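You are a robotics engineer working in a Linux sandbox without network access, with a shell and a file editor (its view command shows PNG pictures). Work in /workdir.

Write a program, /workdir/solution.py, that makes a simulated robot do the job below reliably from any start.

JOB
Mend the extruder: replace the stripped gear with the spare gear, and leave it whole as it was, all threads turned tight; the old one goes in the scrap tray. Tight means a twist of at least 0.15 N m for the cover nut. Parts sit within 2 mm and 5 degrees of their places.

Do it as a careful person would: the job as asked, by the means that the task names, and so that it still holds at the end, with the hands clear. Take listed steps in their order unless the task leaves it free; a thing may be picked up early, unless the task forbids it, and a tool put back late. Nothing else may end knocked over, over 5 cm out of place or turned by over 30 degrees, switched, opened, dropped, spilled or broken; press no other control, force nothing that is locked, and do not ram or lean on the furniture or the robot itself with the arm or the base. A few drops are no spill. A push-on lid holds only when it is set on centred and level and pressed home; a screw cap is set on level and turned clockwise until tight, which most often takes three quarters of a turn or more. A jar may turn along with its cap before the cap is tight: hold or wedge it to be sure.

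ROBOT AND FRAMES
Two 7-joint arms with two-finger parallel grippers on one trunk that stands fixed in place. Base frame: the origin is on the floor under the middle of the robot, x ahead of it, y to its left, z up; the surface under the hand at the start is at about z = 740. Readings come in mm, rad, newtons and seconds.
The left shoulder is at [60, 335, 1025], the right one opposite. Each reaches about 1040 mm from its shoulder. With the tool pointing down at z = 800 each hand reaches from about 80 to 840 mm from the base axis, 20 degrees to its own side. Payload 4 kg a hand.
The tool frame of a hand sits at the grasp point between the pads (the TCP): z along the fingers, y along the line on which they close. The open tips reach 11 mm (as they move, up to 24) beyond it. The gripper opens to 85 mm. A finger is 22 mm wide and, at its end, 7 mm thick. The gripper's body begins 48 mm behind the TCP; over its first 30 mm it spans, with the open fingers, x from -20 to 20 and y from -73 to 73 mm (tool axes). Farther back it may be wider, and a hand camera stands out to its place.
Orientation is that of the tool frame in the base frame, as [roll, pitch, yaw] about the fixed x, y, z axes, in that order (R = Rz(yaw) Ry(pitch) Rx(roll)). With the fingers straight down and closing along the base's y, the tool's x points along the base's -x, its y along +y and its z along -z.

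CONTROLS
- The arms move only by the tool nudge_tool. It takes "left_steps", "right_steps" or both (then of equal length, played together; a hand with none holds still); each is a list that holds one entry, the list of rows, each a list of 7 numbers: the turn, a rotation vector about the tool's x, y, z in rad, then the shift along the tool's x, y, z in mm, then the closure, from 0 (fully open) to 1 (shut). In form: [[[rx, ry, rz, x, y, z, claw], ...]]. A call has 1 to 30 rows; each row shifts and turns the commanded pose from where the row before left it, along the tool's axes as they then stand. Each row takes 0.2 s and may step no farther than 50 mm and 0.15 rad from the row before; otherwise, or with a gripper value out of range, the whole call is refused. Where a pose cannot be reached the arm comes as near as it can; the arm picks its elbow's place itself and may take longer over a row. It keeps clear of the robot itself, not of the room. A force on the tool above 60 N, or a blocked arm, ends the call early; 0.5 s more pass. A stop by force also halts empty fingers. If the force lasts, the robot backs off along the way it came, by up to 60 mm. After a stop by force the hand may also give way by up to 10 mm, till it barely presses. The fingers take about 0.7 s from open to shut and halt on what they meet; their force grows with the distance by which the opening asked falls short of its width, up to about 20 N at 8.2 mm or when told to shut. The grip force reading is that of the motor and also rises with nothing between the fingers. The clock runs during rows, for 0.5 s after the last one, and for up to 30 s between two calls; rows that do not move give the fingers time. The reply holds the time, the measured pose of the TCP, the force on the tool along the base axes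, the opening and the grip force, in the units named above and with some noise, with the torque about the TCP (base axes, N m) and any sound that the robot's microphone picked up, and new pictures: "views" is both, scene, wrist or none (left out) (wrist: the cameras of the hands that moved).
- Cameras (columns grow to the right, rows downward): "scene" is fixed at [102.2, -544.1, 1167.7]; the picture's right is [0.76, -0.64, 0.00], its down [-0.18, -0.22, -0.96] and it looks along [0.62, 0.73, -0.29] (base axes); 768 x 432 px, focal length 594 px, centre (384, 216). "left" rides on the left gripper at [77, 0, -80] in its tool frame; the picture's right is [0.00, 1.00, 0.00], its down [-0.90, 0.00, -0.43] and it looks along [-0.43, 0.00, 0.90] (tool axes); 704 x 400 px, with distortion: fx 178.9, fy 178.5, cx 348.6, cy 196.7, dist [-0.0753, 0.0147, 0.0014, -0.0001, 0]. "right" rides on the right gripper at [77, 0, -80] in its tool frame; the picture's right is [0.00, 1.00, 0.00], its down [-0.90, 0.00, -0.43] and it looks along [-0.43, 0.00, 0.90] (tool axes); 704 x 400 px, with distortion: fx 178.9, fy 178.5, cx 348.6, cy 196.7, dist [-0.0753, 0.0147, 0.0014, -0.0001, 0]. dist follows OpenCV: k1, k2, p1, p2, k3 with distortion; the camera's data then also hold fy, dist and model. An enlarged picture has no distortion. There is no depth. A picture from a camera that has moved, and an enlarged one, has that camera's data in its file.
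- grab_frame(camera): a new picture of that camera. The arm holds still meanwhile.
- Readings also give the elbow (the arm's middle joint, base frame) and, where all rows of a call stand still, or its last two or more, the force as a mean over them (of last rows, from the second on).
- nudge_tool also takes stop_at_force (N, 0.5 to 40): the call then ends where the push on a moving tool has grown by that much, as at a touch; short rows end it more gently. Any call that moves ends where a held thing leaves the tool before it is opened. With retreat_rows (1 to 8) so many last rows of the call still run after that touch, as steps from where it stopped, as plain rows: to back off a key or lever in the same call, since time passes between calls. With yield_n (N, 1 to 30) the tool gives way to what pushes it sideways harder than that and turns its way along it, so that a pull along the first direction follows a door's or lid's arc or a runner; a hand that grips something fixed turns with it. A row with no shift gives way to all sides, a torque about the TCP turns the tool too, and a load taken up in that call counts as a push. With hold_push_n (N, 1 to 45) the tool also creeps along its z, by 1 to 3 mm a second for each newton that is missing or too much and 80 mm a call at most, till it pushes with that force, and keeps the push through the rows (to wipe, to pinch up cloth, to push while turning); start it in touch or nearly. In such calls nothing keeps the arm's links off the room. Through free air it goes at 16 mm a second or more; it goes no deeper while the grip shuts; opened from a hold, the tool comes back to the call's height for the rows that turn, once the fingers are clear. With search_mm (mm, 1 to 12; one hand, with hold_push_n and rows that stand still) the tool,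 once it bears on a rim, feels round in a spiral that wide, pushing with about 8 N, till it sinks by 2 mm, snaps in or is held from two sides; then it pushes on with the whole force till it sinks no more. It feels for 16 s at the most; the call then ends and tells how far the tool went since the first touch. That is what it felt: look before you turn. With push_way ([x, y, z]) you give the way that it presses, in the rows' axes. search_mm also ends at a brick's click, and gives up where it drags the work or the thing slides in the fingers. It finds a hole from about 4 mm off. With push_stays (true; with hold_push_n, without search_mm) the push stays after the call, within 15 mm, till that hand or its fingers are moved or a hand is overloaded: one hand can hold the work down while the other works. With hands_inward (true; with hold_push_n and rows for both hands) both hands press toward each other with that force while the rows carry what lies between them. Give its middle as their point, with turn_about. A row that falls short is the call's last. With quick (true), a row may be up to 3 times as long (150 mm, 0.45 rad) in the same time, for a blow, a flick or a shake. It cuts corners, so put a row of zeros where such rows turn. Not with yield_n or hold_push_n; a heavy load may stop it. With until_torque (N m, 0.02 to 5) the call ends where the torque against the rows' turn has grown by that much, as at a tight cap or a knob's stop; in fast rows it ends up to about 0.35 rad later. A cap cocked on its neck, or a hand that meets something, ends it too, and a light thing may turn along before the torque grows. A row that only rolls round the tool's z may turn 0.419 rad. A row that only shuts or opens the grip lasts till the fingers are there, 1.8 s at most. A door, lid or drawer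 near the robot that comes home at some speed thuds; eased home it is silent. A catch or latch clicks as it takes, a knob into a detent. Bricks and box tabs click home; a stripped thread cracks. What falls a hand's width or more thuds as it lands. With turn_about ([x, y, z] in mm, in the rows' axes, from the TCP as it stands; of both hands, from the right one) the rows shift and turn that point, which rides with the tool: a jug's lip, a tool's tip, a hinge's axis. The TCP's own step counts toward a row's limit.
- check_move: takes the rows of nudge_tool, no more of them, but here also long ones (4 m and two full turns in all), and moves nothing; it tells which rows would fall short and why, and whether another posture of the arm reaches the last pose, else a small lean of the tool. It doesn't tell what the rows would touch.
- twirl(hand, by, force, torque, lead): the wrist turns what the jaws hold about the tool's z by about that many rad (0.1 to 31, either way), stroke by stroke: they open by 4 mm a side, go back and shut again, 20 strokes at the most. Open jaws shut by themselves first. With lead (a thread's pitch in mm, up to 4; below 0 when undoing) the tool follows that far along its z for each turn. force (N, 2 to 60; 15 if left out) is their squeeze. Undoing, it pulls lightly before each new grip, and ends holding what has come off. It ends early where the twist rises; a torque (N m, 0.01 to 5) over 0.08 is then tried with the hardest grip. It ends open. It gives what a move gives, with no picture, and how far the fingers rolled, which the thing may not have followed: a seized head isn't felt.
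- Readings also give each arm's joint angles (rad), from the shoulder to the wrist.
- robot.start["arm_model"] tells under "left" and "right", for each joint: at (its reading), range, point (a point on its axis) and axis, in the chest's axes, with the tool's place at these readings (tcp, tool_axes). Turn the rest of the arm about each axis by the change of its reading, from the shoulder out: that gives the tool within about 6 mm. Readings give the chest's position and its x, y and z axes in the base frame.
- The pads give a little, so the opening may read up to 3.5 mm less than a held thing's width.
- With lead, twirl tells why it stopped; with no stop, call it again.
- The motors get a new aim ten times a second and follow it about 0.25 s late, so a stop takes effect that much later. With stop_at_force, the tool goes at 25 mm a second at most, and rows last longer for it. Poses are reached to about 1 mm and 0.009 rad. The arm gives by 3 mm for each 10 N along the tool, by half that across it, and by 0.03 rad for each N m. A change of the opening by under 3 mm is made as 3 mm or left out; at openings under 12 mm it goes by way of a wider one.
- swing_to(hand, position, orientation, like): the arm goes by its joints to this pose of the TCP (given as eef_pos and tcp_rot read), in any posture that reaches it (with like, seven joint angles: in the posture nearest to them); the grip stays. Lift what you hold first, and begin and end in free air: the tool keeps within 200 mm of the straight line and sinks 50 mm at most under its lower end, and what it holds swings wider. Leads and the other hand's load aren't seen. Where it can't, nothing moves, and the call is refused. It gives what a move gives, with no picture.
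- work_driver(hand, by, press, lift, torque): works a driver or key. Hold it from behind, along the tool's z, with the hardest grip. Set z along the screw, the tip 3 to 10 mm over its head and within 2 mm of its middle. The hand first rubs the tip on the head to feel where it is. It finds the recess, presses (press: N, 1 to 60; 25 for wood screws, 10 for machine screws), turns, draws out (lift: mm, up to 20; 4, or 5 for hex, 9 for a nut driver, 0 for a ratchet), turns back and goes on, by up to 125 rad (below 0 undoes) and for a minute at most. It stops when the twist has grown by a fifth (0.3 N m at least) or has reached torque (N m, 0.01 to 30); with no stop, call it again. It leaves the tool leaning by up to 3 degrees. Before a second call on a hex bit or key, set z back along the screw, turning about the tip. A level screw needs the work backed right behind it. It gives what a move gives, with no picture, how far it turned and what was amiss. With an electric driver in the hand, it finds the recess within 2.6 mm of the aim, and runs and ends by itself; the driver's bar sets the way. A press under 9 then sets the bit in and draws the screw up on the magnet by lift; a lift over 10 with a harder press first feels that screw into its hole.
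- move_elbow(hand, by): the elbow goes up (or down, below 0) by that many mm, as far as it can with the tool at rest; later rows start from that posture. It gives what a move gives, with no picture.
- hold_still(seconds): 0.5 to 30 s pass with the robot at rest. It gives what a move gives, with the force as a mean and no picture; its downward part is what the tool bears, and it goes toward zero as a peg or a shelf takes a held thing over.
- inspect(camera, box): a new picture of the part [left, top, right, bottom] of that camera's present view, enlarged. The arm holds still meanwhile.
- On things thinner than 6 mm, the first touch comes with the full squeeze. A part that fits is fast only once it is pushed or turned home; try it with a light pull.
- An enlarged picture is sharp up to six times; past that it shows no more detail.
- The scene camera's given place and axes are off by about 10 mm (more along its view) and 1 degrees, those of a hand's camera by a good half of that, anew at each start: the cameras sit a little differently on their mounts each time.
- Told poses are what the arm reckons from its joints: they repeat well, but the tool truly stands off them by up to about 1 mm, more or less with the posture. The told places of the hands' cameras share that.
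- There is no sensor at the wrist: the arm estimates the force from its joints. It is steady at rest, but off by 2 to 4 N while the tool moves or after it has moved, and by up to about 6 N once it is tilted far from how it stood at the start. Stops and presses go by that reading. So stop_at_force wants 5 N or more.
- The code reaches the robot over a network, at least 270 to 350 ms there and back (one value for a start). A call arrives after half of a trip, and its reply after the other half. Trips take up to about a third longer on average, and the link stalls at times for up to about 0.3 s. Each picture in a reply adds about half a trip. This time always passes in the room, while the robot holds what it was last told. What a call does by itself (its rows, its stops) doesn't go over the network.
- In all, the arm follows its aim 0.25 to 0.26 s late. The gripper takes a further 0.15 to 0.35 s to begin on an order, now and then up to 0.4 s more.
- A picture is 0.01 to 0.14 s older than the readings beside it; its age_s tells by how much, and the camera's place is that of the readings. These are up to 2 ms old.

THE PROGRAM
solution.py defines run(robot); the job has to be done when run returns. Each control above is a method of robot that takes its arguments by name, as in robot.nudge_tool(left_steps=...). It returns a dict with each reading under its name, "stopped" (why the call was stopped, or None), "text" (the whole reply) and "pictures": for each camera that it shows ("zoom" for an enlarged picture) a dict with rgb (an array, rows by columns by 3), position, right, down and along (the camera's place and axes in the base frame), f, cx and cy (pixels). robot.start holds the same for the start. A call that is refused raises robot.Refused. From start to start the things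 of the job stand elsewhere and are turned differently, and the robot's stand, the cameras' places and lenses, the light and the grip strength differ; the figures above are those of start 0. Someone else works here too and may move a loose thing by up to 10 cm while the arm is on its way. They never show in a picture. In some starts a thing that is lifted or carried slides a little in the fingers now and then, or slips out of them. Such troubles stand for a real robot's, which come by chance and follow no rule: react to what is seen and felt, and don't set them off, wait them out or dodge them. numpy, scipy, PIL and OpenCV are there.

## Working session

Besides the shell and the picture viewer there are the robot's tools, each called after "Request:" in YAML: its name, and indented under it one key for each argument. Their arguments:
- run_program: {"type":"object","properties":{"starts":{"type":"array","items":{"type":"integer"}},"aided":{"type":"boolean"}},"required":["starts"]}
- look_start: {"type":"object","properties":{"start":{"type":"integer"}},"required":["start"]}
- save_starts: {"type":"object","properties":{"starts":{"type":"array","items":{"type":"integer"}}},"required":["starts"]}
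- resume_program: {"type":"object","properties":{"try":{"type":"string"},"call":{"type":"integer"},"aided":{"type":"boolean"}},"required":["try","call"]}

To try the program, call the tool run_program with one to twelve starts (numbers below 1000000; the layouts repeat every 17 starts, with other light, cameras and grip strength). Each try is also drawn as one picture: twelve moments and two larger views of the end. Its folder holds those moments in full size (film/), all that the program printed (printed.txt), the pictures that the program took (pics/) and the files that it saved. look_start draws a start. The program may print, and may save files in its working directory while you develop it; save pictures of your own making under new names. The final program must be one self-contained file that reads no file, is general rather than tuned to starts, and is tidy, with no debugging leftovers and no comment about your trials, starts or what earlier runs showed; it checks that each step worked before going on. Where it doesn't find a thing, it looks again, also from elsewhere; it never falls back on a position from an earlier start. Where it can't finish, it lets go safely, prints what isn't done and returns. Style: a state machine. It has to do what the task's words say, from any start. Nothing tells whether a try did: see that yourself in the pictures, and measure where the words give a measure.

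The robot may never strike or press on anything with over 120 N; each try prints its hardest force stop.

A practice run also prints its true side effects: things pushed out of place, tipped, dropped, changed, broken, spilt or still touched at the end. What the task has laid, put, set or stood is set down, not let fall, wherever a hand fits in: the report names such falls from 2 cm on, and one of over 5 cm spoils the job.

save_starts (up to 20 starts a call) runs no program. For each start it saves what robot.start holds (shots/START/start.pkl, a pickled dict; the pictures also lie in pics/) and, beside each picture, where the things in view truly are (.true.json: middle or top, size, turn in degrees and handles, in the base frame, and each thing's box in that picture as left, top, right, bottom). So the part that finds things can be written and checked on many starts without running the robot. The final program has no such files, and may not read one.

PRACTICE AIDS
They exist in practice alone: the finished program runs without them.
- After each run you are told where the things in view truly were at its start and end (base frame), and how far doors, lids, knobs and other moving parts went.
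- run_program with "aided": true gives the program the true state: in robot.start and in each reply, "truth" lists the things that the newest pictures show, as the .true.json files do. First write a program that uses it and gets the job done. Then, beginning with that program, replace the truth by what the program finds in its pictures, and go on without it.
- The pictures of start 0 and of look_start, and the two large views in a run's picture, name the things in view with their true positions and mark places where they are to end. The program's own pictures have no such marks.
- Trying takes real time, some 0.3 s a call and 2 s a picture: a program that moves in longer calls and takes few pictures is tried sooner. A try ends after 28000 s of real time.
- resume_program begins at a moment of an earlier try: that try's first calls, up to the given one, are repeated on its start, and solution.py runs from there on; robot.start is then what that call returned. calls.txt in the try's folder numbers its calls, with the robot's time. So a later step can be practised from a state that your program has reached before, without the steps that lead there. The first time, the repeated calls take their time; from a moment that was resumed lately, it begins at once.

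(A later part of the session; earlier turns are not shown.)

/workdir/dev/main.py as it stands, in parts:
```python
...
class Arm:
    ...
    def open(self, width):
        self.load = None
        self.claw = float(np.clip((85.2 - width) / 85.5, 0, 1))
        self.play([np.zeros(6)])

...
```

Request:
run_program:
  starts: [124,125,126,127,128,129,130,131,132,133,134,135]

```text
start 124: the program ran to its end; ended at 1426 s after 405 calls; force stops 0; side effects: none; picture: runs/055_start124/film.png
truly, at the start (base frame, mm): spare gear middle [707.0, -247.0, 759.0], turned -8.0 degrees; extruder cover middle [631.0, -76.0, 825.0], turned -90.0 degrees; cover nut middle [631.0, -31.0, 837.0], turned -90.0 degrees; cover nut middle [631.0, -121.0, 837.0], turned -90.0 degrees; stripped gear middle [631.0, -86.0, 808.0], turned -84.0 degrees; scrap tray top [631.0, 139.0, 744.0], turned 90.0 degrees; yellow fuse middle [605.0, -374.0, 756.0], turned -90.0 degrees; red fuse middle [605.0, -419.0, 756.0], turned -90.0 degrees; blue motor driver middle [657.0, -374.0, 759.0], turned -90.0 degrees; wireless module middle [605.0, -464.0, 754.0], turned -90.0 degrees; gold motor driver middle [657.0, -419.0, 759.0], turned -90.0 degrees; blue motor driver middle [657.0, -464.0, 759.0], turned -90.0 degrees; scrap tray middle [631.0, 139.0, 749.0], turned -90.0 degrees; blue motor driver middle [657.0, -509.0, 759.0], turned -90.0 degrees
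truly, at the end (base frame, mm): spare gear middle [631.0, -86.0, 808.0], turned -12.0 degrees; extruder cover middle [632.0, -76.0, 825.0], turned -90.0 degrees; cover nut middle [631.0, -31.0, 837.0], turned -139.0 degrees; cover nut middle [631.0, -121.0, 837.0], turned -125.0 degrees; stripped gear middle [632.0, 139.0, 763.0], turned -96.0 degrees; scrap tray top [631.0, 139.0, 744.0], turned 90.0 degrees; red fuse middle [605.0, -419.0, 756.0], turned -90.0 degrees; wireless module middle [605.0, -464.0, 754.0], turned -90.0 degrees; blue motor driver middle [657.0, -374.0, 759.0], turned -90.0 degrees; gold motor driver middle [657.0, -419.0, 759.0], turned -90.0 degrees; scrap tray middle [631.0, 139.0, 749.0], turned -90.0 degrees; blue motor driver middle [657.0, -464.0, 759.0], turned -90.0 degrees; blue motor driver middle [657.0, -509.0, 759.0], turned -90.0 degrees
The extruder is mended.

start 125: the program ran to its end; ended at 1482 s after 432 calls; force stops 0; side effects: none; picture: runs/055_start125/film.png
truly, at the start (base frame, mm): spare gear middle [623.0, -120.0, 759.0], turned 135.0 degrees; extruder cover middle [631.0, -27.0, 825.0], turned -90.0 degrees; cover nut middle [631.0, 18.0, 837.0], turned -90.0 degrees; cover nut middle [631.0, -72.0, 837.0], turned -90.0 degrees; stripped gear middle [631.0, -37.0, 808.0], turned -84.0 degrees; scrap tray top [658.0, 99.0, 744.0], turned 162.0 degrees; yellow fuse middle [605.0, -324.0, 756.0], turned -90.0 degrees; blue motor driver middle [657.0, -324.0, 759.0], turned -90.0 degrees; red fuse middle [605.0, -369.0, 756.0], turned -90.0 degrees; gold motor driver middle [657.0, -369.0, 759.0], turned -90.0 degrees; wireless module middle [605.0, -414.0, 754.0], turned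 -90.0 degrees; blue motor driver middle [657.0, -414.0, 759.0], turned -90.0 degrees; scrap tray middle [658.0, 99.0, 749.0], turned -18.0 degrees; blue motor driver middle [657.0, -459.0, 759.0], turned -90.0 degrees; extruder leaflet middle [842.0, 11.0, 873.0], turned -88.0 degrees
truly, at the end (base frame, mm): spare gear middle [631.0, -37.0, 808.0], turned 132.0 degrees; extruder cover middle [632.0, -26.0, 825.0], turned -90.0 degrees; cover nut middle [631.0, 18.0, 837.0], turned -121.0 degrees; cover nut middle [631.0, -72.0, 837.0], turned -121.0 degrees; stripped gear middle [656.0, 100.0, 763.0], turned -109.0 degrees; scrap tray top [658.0, 99.0, 744.0], turned 162.0 degrees; yellow fuse middle [605.0, -324.0, 756.0], turned -90.0 degrees; red fuse middle [605.0, -369.0, 756.0], turned -90.0 degrees; wireless module middle [605.0, -414.0, 754.0], turned -90.0 degrees; blue motor driver middle [657.0, -324.0, 759.0], turned -90.0 degrees; gold motor driver middle [657.0, -369.0, 759.0], turned -90.0 degrees; blue motor driver middle [657.0, -414.0, 759.0], turned -90.0 degrees; blue motor driver middle [657.0, -459.0, 759.0], turned -90.0 degrees; scrap tray middle [658.0, 99.0, 749.0], turned -18.0 degrees
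fit_gear: the spare gear is not where it was
The extruder is mended.

start 126: the program ran to its end; ended at 1351 s after 421 calls; force stops 0; side effects: none; picture: runs/055_start126/film.png
truly, at the start (base frame, mm): spare gear middle [399.0, 96.0, 759.0], turned -85.0 degrees; extruder cover middle [581.0, 74.0, 825.0], turned -90.0 degrees; cover nut middle [581.0, 119.0, 837.0], turned -90.0 degrees; cover nut middle [581.0, 29.0, 837.0], turned -90.0 degrees; stripped gear middle [581.0, 64.0, 808.0], turned -84.0 degrees; scrap tray top [581.0, 289.0, 744.0], turned 90.0 degrees; scrap tray middle [581.0, 289.0, 749.0], turned -90.0 degrees; yellow fuse middle [555.0, -224.0, 756.0], turned -90.0 degrees
truly, at the end (base frame, mm): spare gear middle [581.0, 64.0, 808.0], turned -72.0 degrees; extruder cover middle [581.0, 73.0, 825.0], turned -90.0 degrees; cover nut middle [581.0, 119.0, 837.0], turned 46.0 degrees; cover nut middle [581.0, 29.0, 837.0], turned -125.0 degrees; stripped gear middle [580.0, 288.0, 763.0], turned -109.0 degrees; scrap tray top [581.0, 289.0, 744.0], turned 90.0 degrees; red fuse middle [555.0, -269.0, 756.0], turned -90.0 degrees; wireless module middle [555.0, -314.0, 754.0], turned -90.0 degrees; yellow fuse middle [555.0, -224.0, 756.0], turned -90.0 degrees; scrap tray middle [581.0, 289.0, 749.0], turned -90.0 degrees; blue motor driver middle [607.0, -314.0, 759.0], turned -90.0 degrees; gold motor driver middle [607.0, -269.0, 759.0], turned -90.0 degrees; blue motor driver middle [607.0, -359.0, 759.0], turned -90.0 degrees; blue motor driver middle [607.0, -224.0, 759.0], turned -90.0 degrees
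screw_on: the cover nut is not where it was
The extruder is mended.

start 127: the program ran to its end; ended at 1351 s after 382 calls; force stops 0; side effects: none; picture: runs/055_start127/film.png
truly, at the start (base frame, mm): spare gear middle [707.0, 11.0, 759.0], turned -39.0 degrees; extruder cover middle [631.0, -27.0, 825.0], turned -90.0 degrees; cover nut middle [631.0, 18.0, 837.0], turned -90.0 degrees; cover nut middle [631.0, -72.0, 837.0], turned -90.0 degrees; stripped gear middle [631.0, -37.0, 808.0], turned -84.0 degrees; scrap tray top [649.0, 112.0, 744.0], turned 92.0 degrees; scrap tray middle [649.0, 112.0, 749.0], turned -88.0 degrees; yellow fuse middle [605.0, -324.0, 756.0], turned -90.0 degrees; red fuse middle [605.0, -369.0, 756.0], turned -90.0 degrees; blue motor driver middle [657.0, -324.0, 759.0], turned -90.0 degrees
truly, at the end (base frame, mm): spare gear middle [631.0, -37.0, 808.0], turned -12.0 degrees; extruder cover middle [631.0, -27.0, 825.0], turned -90.0 degrees; cover nut middle [631.0, 18.0, 837.0], turned -125.0 degrees; cover nut middle [631.0, -72.0, 837.0], turned -124.0 degrees; stripped gear middle [647.0, 113.0, 763.0], turned -106.0 degrees; scrap tray top [649.0, 112.0, 744.0], turned 92.0 degrees; yellow fuse middle [605.0, -324.0, 756.0], turned -90.0 degrees; red fuse middle [605.0, -369.0, 756.0], turned -90.0 degrees; wireless module middle [605.0, -414.0, 754.0], turned -90.0 degrees; blue motor driver middle [657.0, -324.0, 759.0], turned -90.0 degrees; gold motor driver middle [657.0, -369.0, 759.0], turned -90.0 degrees; blue motor driver middle [657.0, -414.0, 759.0], turned -90.0 degrees; blue motor driver middle [657.0, -459.0, 759.0], turned -90.0 degrees; scrap tray middle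 [649.0, 112.0, 749.0], turned -88.0 degrees
The extruder is mended.

start 128: the program ran to its end; ended at 1456 s after 400 calls; force stops 0; side effects: none; picture: runs/055_start128/film.png
truly, at the start (base frame, mm): spare gear middle [687.0, -120.0, 759.0], turned -24.0 degrees; extruder cover middle [631.0, -26.0, 825.0], turned -90.0 degrees; cover nut middle [631.0, 19.0, 837.0], turned -90.0 degrees; cover nut middle [631.0, -71.0, 837.0], turned -90.0 degrees; stripped gear middle [631.0, -36.0, 808.0], turned -84.0 degrees; scrap tray top [631.0, 189.0, 744.0], turned 90.0 degrees; yellow fuse middle [605.0, -324.0, 756.0], turned -90.0 degrees; blue motor driver middle [657.0, -324.0, 759.0], turned -90.0 degrees; red fuse middle [605.0, -369.0, 756.0], turned -90.0 degrees; gold motor driver middle [657.0, -369.0, 759.0], turned -90.0 degrees; wireless module middle [605.0, -414.0, 754.0], turned -90.0 degrees; blue motor driver middle [657.0, -414.0, 759.0], turned -90.0 degrees; blue motor driver middle [657.0, -459.0, 759.0], turned -90.0 degrees; scrap tray middle [631.0, 189.0, 749.0], turned -90.0 degrees; extruder leaflet middle [888.0, -121.0, 873.0], turned -98.0 degrees
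truly, at the end (base frame, mm): spare gear middle [631.0, -36.0, 808.0], turned -24.0 degrees; extruder cover middle [632.0, -26.0, 825.0], turned -90.0 degrees; cover nut middle [631.0, 19.0, 837.0], turned -135.0 degrees; cover nut middle [631.0, -71.0, 837.0], turned -126.0 degrees; stripped gear middle [631.0, 189.0, 763.0], turned -108.0 degrees; scrap tray top [631.0, 189.0, 744.0], turned 90.0 degrees; yellow fuse middle [605.0, -324.0, 756.0], turned -90.0 degrees; red fuse middle [605.0, -369.0, 756.0], turned -90.0 degrees; wireless module middle [605.0, -414.0, 754.0], turned -90.0 degrees; blue motor driver middle [657.0, -324.0, 759.0], turned -90.0 degrees; gold motor driver middle [657.0, -369.0, 759.0], turned -90.0 degrees; scrap tray middle [631.0, 189.0, 749.0], turned -90.0 degrees; blue motor driver middle [657.0, -414.0, 759.0], turned -90.0 degrees; blue motor driver middle [657.0, -459.0, 759.0], turned -90.0 degrees
The extruder is mended.

start 129: the program ran to its end; ended at 1307 s after 399 calls; force stops 0; side effects: none; picture: runs/055_start129/film.png
truly, at the start (base frame, mm): spare gear middle [524.0, 112.0, 759.0], turned 4.0 degrees; extruder cover middle [681.0, 23.0, 825.0], turned -90.0 degrees; cover nut middle [681.0, 68.0, 837.0], turned -90.0 degrees; cover nut middle [681.0, -22.0, 837.0], turned -90.0 degrees; stripped gear middle [681.0, 13.0, 808.0], turned -84.0 degrees; scrap tray top [634.0, 153.0, 744.0], turned 18.0 degrees; yellow fuse middle [655.0, -274.0, 756.0], turned -90.0 degrees; red fuse middle [655.0, -319.0, 756.0], turned -90.0 degrees; blue motor driver middle [707.0, -274.0, 759.0], turned -90.0 degrees; scrap tray middle [634.0, 153.0, 749.0], turned -162.0 degrees;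 gold motor driver middle [707.0, -319.0, 759.0], turned -90.0 degrees; wireless module middle [655.0, -364.0, 754.0], turned -90.0 degrees; blue motor driver middle [707.0, -364.0, 759.0], turned -90.0 degrees; blue motor driver middle [707.0, -409.0, 759.0], turned -90.0 degrees
truly, at the end (base frame, mm): spare gear middle [681.0, 13.0, 808.0], turned 36.0 degrees; extruder cover middle [682.0, 24.0, 825.0], turned -90.0 degrees; cover nut middle [681.0, 68.0, 837.0], turned 38.0 degrees; cover nut middle [681.0, -22.0, 837.0], turned -141.0 degrees; stripped gear middle [633.0, 152.0, 763.0], turned -102.0 degrees; scrap tray top [634.0, 153.0, 744.0], turned 18.0 degrees; red fuse middle [655.0, -319.0, 756.0], turned -90.0 degrees; yellow fuse middle [655.0, -274.0, 756.0], turned -90.0 degrees; wireless module middle [655.0, -364.0, 754.0], turned -90.0 degrees; scrap tray middle [634.0, 153.0, 749.0], turned -162.0 degrees; gold motor driver middle [707.0, -319.0, 759.0], turned -90.0 degrees; blue motor driver middle [707.0, -274.0, 759.0], turned -90.0 degrees; blue motor driver middle [707.0, -364.0, 759.0], turned -90.0 degrees; blue motor driver middle [707.0, -409.0, 759.0], turned -90.0 degrees
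The extruder is mended.

start 130: the program ran to its end; ended at 1350 s after 420 calls; force stops 0; side effects: none; picture: runs/055_start130/film.png
truly, at the start (base frame, mm): spare gear middle [505.0, 56.0, 759.0], turned -10.0 degrees; extruder cover middle [631.0, 23.0, 825.0], turned -90.0 degrees; cover nut middle [631.0, 68.0, 837.0], turned -90.0 degrees; cover nut middle [631.0, -22.0, 837.0], turned -90.0 degrees; stripped gear middle [631.0, 13.0, 808.0], turned -84.0 degrees; scrap tray top [631.0, 239.0, 744.0], turned 90.0 degrees; yellow fuse middle [605.0, -274.0, 756.0], turned -90.0 degrees; scrap tray middle [631.0, 239.0, 749.0], turned -90.0 degrees; red fuse middle [605.0, -319.0, 756.0], turned -90.0 degrees; blue motor driver middle [657.0, -274.0, 759.0], turned -90.0 degrees
truly, at the end (base frame, mm): spare gear middle [631.0, 13.0, 808.0], turned 12.0 degrees; extruder cover middle [631.0, 23.0, 825.0], turned -90.0 degrees; cover nut middle [631.0, 69.0, 837.0], turned 36.0 degrees; cover nut middle [631.0, -21.0, 837.0], turned -138.0 degrees; stripped gear middle [631.0, 239.0, 763.0], turned -108.0 degrees; scrap tray top [631.0, 238.0, 744.0], turned 90.0 degrees; yellow fuse middle [605.0, -274.0, 756.0], turned -90.0 degrees; wireless module middle [605.0, -364.0, 754.0], turned -90.0 degrees; scrap tray middle [631.0, 238.0, 749.0], turned -90.0 degrees; gold motor driver middle [657.0, -319.0, 759.0], turned -90.0 degrees; blue motor driver middle [657.0, -274.0, 759.0], turned -90.0 degrees; blue motor driver middle [657.0, -364.0, 759.0], turned -90.0 degrees; blue motor driver middle [657.0, -409.0, 759.0], turned -90.0 degrees
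screw_on: the cover nut is not where it was
The extruder is mended.

start 131: the program ran to its end; ended at 1424 s after 399 calls; force stops 0; side effects: none; picture: runs/055_start131/film.png
truly, at the start (base frame, mm): spare gear middle [551.0, -32.0, 759.0], turned -99.0 degrees; extruder cover middle [681.0, -77.0, 825.0], turned -90.0 degrees; cover nut middle [681.0, -32.0, 837.0], turned -90.0 degrees; cover nut middle [681.0, -122.0, 837.0], turned -90.0 degrees; stripped gear middle [681.0, -87.0, 808.0], turned -84.0 degrees; scrap tray top [681.0, 139.0, 744.0], turned 90.0 degrees; scrap tray middle [681.0, 139.0, 749.0], turned -90.0 degrees
truly, at the end (base frame, mm): spare gear middle [681.0, -87.0, 808.0], turned -96.0 degrees; extruder cover middle [682.0, -76.0, 825.0], turned -90.0 degrees; cover nut middle [681.0, -31.0, 837.0], turned -123.0 degrees; cover nut middle [681.0, -122.0, 837.0], turned -126.0 degrees; stripped gear middle [681.0, 138.0, 763.0], turned -156.0 degrees; scrap tray top [681.0, 138.0, 744.0], turned 90.0 degrees; wireless module middle [655.0, -464.0, 754.0], turned -90.0 degrees; blue motor driver middle [707.0, -374.0, 759.0], turned -90.0 degrees; gold motor driver middle [707.0, -419.0, 759.0], turned -90.0 degrees; scrap tray middle [681.0, 138.0, 749.0], turned -90.0 degrees; blue motor driver middle [707.0, -464.0, 759.0], turned -90.0 degrees
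The extruder is mended.

start 132: the program ran to its end; ended at 1373 s after 448 calls; force stops 0; side effects: none; picture: runs/055_start132/film.png
truly, at the start (base frame, mm): spare gear middle [492.0, -105.0, 759.0], turned -142.0 degrees; extruder cover middle [681.0, -26.0, 825.0], turned -90.0 degrees; cover nut middle [681.0, 19.0, 837.0], turned -90.0 degrees; cover nut middle [681.0, -71.0, 837.0], turned -90.0 degrees; stripped gear middle [681.0, -36.0, 808.0], turned -84.0 degrees; scrap tray top [725.0, 101.0, 744.0], turned -126.0 degrees; yellow fuse middle [655.0, -324.0, 756.0], turned -90.0 degrees; red fuse middle [655.0, -369.0, 756.0], turned -90.0 degrees; blue motor driver middle [707.0, -324.0, 759.0], turned -90.0 degrees; wireless module middle [655.0, -414.0, 754.0], turned -90.0 degrees; gold motor driver middle [707.0, -369.0, 759.0], turned -90.0 degrees; blue motor driver middle [707.0, -414.0, 759.0], turned -90.0 degrees; scrap tray middle [725.0, 101.0, 749.0], turned 54.0 degrees; blue motor driver middle [707.0, -459.0, 759.0], turned -90.0 degrees
truly, at the end (base frame, mm): spare gear middle [681.0, -36.0, 808.0], turned -144.0 degrees; extruder cover middle [681.0, -26.0, 825.0], turned -90.0 degrees; cover nut middle [681.0, 19.0, 837.0], turned 53.0 degrees; cover nut middle [681.0, -71.0, 837.0], turned -132.0 degrees; stripped gear middle [722.0, 99.0, 763.0], turned -86.0 degrees; scrap tray top [725.0, 101.0, 744.0], turned -126.0 degrees; yellow fuse middle [655.0, -324.0, 756.0], turned -90.0 degrees; red fuse middle [655.0, -369.0, 756.0], turned -90.0 degrees; wireless module middle [655.0, -414.0, 754.0], turned -90.0 degrees; blue motor driver middle [707.0, -324.0, 759.0], turned -90.0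 degrees; gold motor driver middle [707.0, -369.0, 759.0], turned -90.0 degrees; blue motor driver middle [707.0, -414.0, 759.0], turned -90.0 degrees; blue motor driver middle [707.0, -459.0, 759.0], turned -90.0 degrees
scrap_gear: the stripped gear does not stand where it was set down
screw_on: the cover nut is not where it was
The extruder is mended.

start 133: the program ran to its end; ended at 1475 s after 410 calls; force stops 0; side effects: none; picture: runs/055_start133/film.png
truly, at the start (base frame, mm): spare gear middle [470.0, -69.0, 759.0], turned 162.0 degrees; extruder cover middle [631.0, 24.0, 825.0], turned -90.0 degrees; cover nut middle [631.0, 69.0, 837.0], turned -90.0 degrees; cover nut middle [631.0, -21.0, 837.0], turned -90.0 degrees; stripped gear middle [631.0, 14.0, 808.0], turned -84.0 degrees; scrap tray top [631.0, 239.0, 744.0], turned 90.0 degrees; yellow fuse middle [605.0, -274.0, 756.0], turned -90.0 degrees; scrap tray middle [631.0, 239.0, 749.0], turned -90.0 degrees; red fuse middle [605.0, -319.0, 756.0], turned -90.0 degrees; blue motor driver middle [657.0, -274.0, 759.0], turned -90.0 degrees; wireless module middle [605.0, -364.0, 754.0], turned -90.0 degrees; gold motor driver middle [657.0, -319.0, 759.0], turned -90.0 degrees; blue motor driver middle [657.0, -364.0, 759.0], turned -90.0 degrees
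truly, at the end (base frame, mm): spare gear middle [631.0, 14.0, 808.0], turned -168.0 degrees; extruder cover middle [632.0, 24.0, 825.0], turned -90.0 degrees; cover nut middle [631.0, 69.0, 837.0], turned -138.0 degrees; cover nut middle [631.0, -21.0, 837.0], turned -130.0 degrees; stripped gear middle [631.0, 238.0, 763.0], turned -108.0 degrees; scrap tray top [631.0, 239.0, 744.0], turned 90.0 degrees; red fuse middle [605.0, -319.0, 756.0], turned -90.0 degrees; yellow fuse middle [605.0, -274.0, 756.0], turned -90.0 degrees; wireless module middle [605.0, -364.0, 754.0], turned -90.0 degrees; scrap tray middle [631.0, 239.0, 749.0], turned -90.0 degrees; gold motor driver middle [657.0, -319.0, 759.0], turned -90.0 degrees; blue motor driver middle [657.0, -274.0, 759.0], turned -90.0 degrees; blue motor driver middle [657.0, -364.0, 759.0], turned -90.0 degrees; blue motor driver middle [657.0, -409.0, 759.0], turned -90.0 degrees
The extruder is mended.

start 134: the program ran to its end; ended at 1381 s after 404 calls; force stops 0; side effects: none; picture: runs/055_start134/film.png
truly, at the start (base frame, mm): spare gear middle [698.0, -148.0, 759.0], turned -94.0 degrees; extruder cover middle [631.0, -26.0, 825.0], turned -90.0 degrees; cover nut middle [631.0, 19.0, 837.0], turned -90.0 degrees; cover nut middle [631.0, -71.0, 837.0], turned -90.0 degrees; stripped gear middle [631.0, -36.0, 808.0], turned -84.0 degrees; scrap tray top [631.0, 189.0, 744.0], turned 90.0 degrees; blue motor driver middle [657.0, -324.0, 759.0], turned -90.0 degrees; gold motor driver middle [657.0, -369.0, 759.0], turned -90.0 degrees; wireless module middle [605.0, -414.0, 754.0], turned -90.0 degrees; scrap tray middle [631.0, 189.0, 749.0], turned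 -90.0 degrees; blue motor driver middle [657.0, -414.0, 759.0], turned -90.0 degrees; blue motor driver middle [657.0, -459.0, 759.0], turned -90.0 degrees
truly, at the end (base frame, mm): spare gear middle [631.0, -37.0, 808.0], turned -72.0 degrees; extruder cover middle [632.0, -27.0, 825.0], turned -90.0 degrees; cover nut middle [631.0, 19.0, 837.0], turned -121.0 degrees; cover nut middle [631.0, -71.0, 837.0], turned -127.0 degrees; stripped gear middle [631.0, 187.0, 763.0], turned -108.0 degrees; scrap tray top [631.0, 189.0, 744.0], turned 90.0 degrees; wireless module middle [605.0, -414.0, 754.0], turned -90.0 degrees; blue motor driver middle [657.0, -324.0, 759.0], turned -90.0 degrees; gold motor driver middle [657.0, -369.0, 759.0], turned -90.0 degrees; scrap tray middle [631.0, 189.0, 749.0], turned -90.0 degrees; blue motor driver middle [657.0, -414.0, 759.0], turned -90.0 degrees; blue motor driver middle [657.0, -459.0, 759.0], turned -90.0 degrees
fit_gear: the spare gear is not where it was
The extruder is mended.

start 135: the program ran to its end; ended at 1292 s after 378 calls; force stops 0; side effects: none; picture: runs/055_start135/film.png
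truly, at the start (base frame, mm): spare gear middle [392.0, -243.0, 759.0], turned -178.0 degrees; extruder cover middle [581.0, -76.0, 825.0], turned -90.0 degrees; cover nut middle [581.0, -31.0, 837.0], turned -90.0 degrees; cover nut middle [581.0, -121.0, 837.0], turned -90.0 degrees; stripped gear middle [581.0, -86.0, 808.0], turned -84.0 degrees; scrap tray top [581.0, 139.0, 744.0], turned 90.0 degrees; scrap tray middle [581.0, 139.0, 749.0], turned -90.0 degrees; yellow fuse middle [555.0, -374.0, 756.0], turned -90.0 degrees; blue motor driver middle [607.0, -374.0, 759.0], turned -90.0 degrees; red fuse middle [555.0, -419.0, 756.0], turned -90.0 degrees; gold motor driver middle [607.0, -419.0, 759.0], turned -90.0 degrees; extruder leaflet middle [824.0, 36.0, 873.0], turned -104.0 degrees; wireless module middle [555.0, -464.0, 754.0], turned -90.0 degrees; blue motor driver middle [607.0, -464.0, 759.0], turned -90.0 degrees; blue motor driver middle [607.0, -509.0, 759.0], turned -90.0 degrees
truly, at the end (base frame, mm): spare gear middle [581.0, -87.0, 808.0], turned 168.0 degrees; extruder cover middle [581.0, -76.0, 825.0], turned -90.0 degrees; cover nut middle [581.0, -31.0, 837.0], turned -124.0 degrees; cover nut middle [581.0, -121.0, 837.0], turned -125.0 degrees; stripped gear middle [581.0, 138.0, 763.0], turned -108.0 degrees; scrap tray top [581.0, 139.0, 744.0], turned 90.0 degrees; yellow fuse middle [555.0, -374.0, 756.0], turned -90.0 degrees; red fuse middle [555.0, -419.0, 756.0], turned -90.0 degrees; blue motor driver middle [607.0, -374.0, 759.0], turned -90.0 degrees; wireless module middle [555.0, -464.0, 754.0], turned -90.0 degrees; gold motor driver middle [607.0, -419.0, 759.0], turned -90.0 degrees; scrap tray middle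 [581.0, 139.0, 749.0], turned -90.0 degrees; blue motor driver middle [607.0, -464.0, 759.0], turned -90.0 degrees; blue motor driver middle [607.0, -509.0, 759.0], turned -90.0 degrees
The extruder is mended.
```

View /workdir/runs/055_start132/film.png

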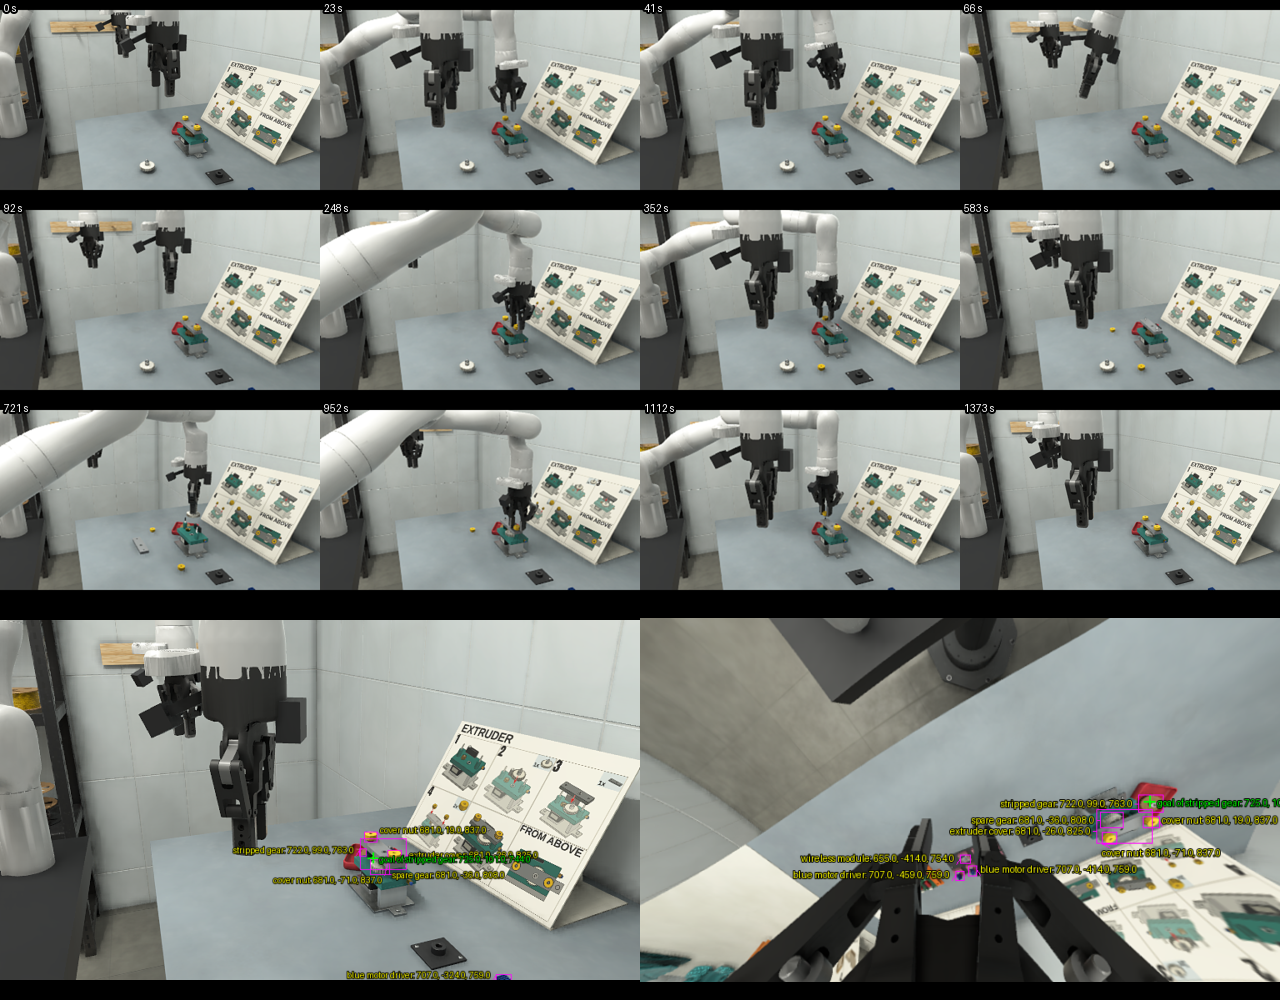

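```bash
cd /workdir && cmp solution.py dev/main.py && cmp solution.py runs/055_start135/solution.py && echo "solution.py is the program that was tried" && grep -n -i -E "pickle|truth|debug|log\(|open\(['\"]" solution.py; python3 - <<'EOF'
from PIL import Image
import glob
fs=sorted(glob.glob('/workdir/runs/055_start132/film/*'))
print([f.split('/')[-1] for f in fs])
im=Image.open([f for f in fs if f.endswith(('png','jpg'))][-1]); print(im.size)
EOF
```

```text
solution.py is the program that was tried
473:        image = np.log(cv2.GaussianBlur(self.rgb, (0, 0), 1.3) + 10)
['00_0s.png', '01_23s.png', '02_41s.png', '03_66s.png', '04_92s.png', '05_248s.png', '06_352s.png', '07_583s.png', '08_721s.png', '09_952s.png', '10_1112s.png', '11_1373s.png']
(640, 400)
```

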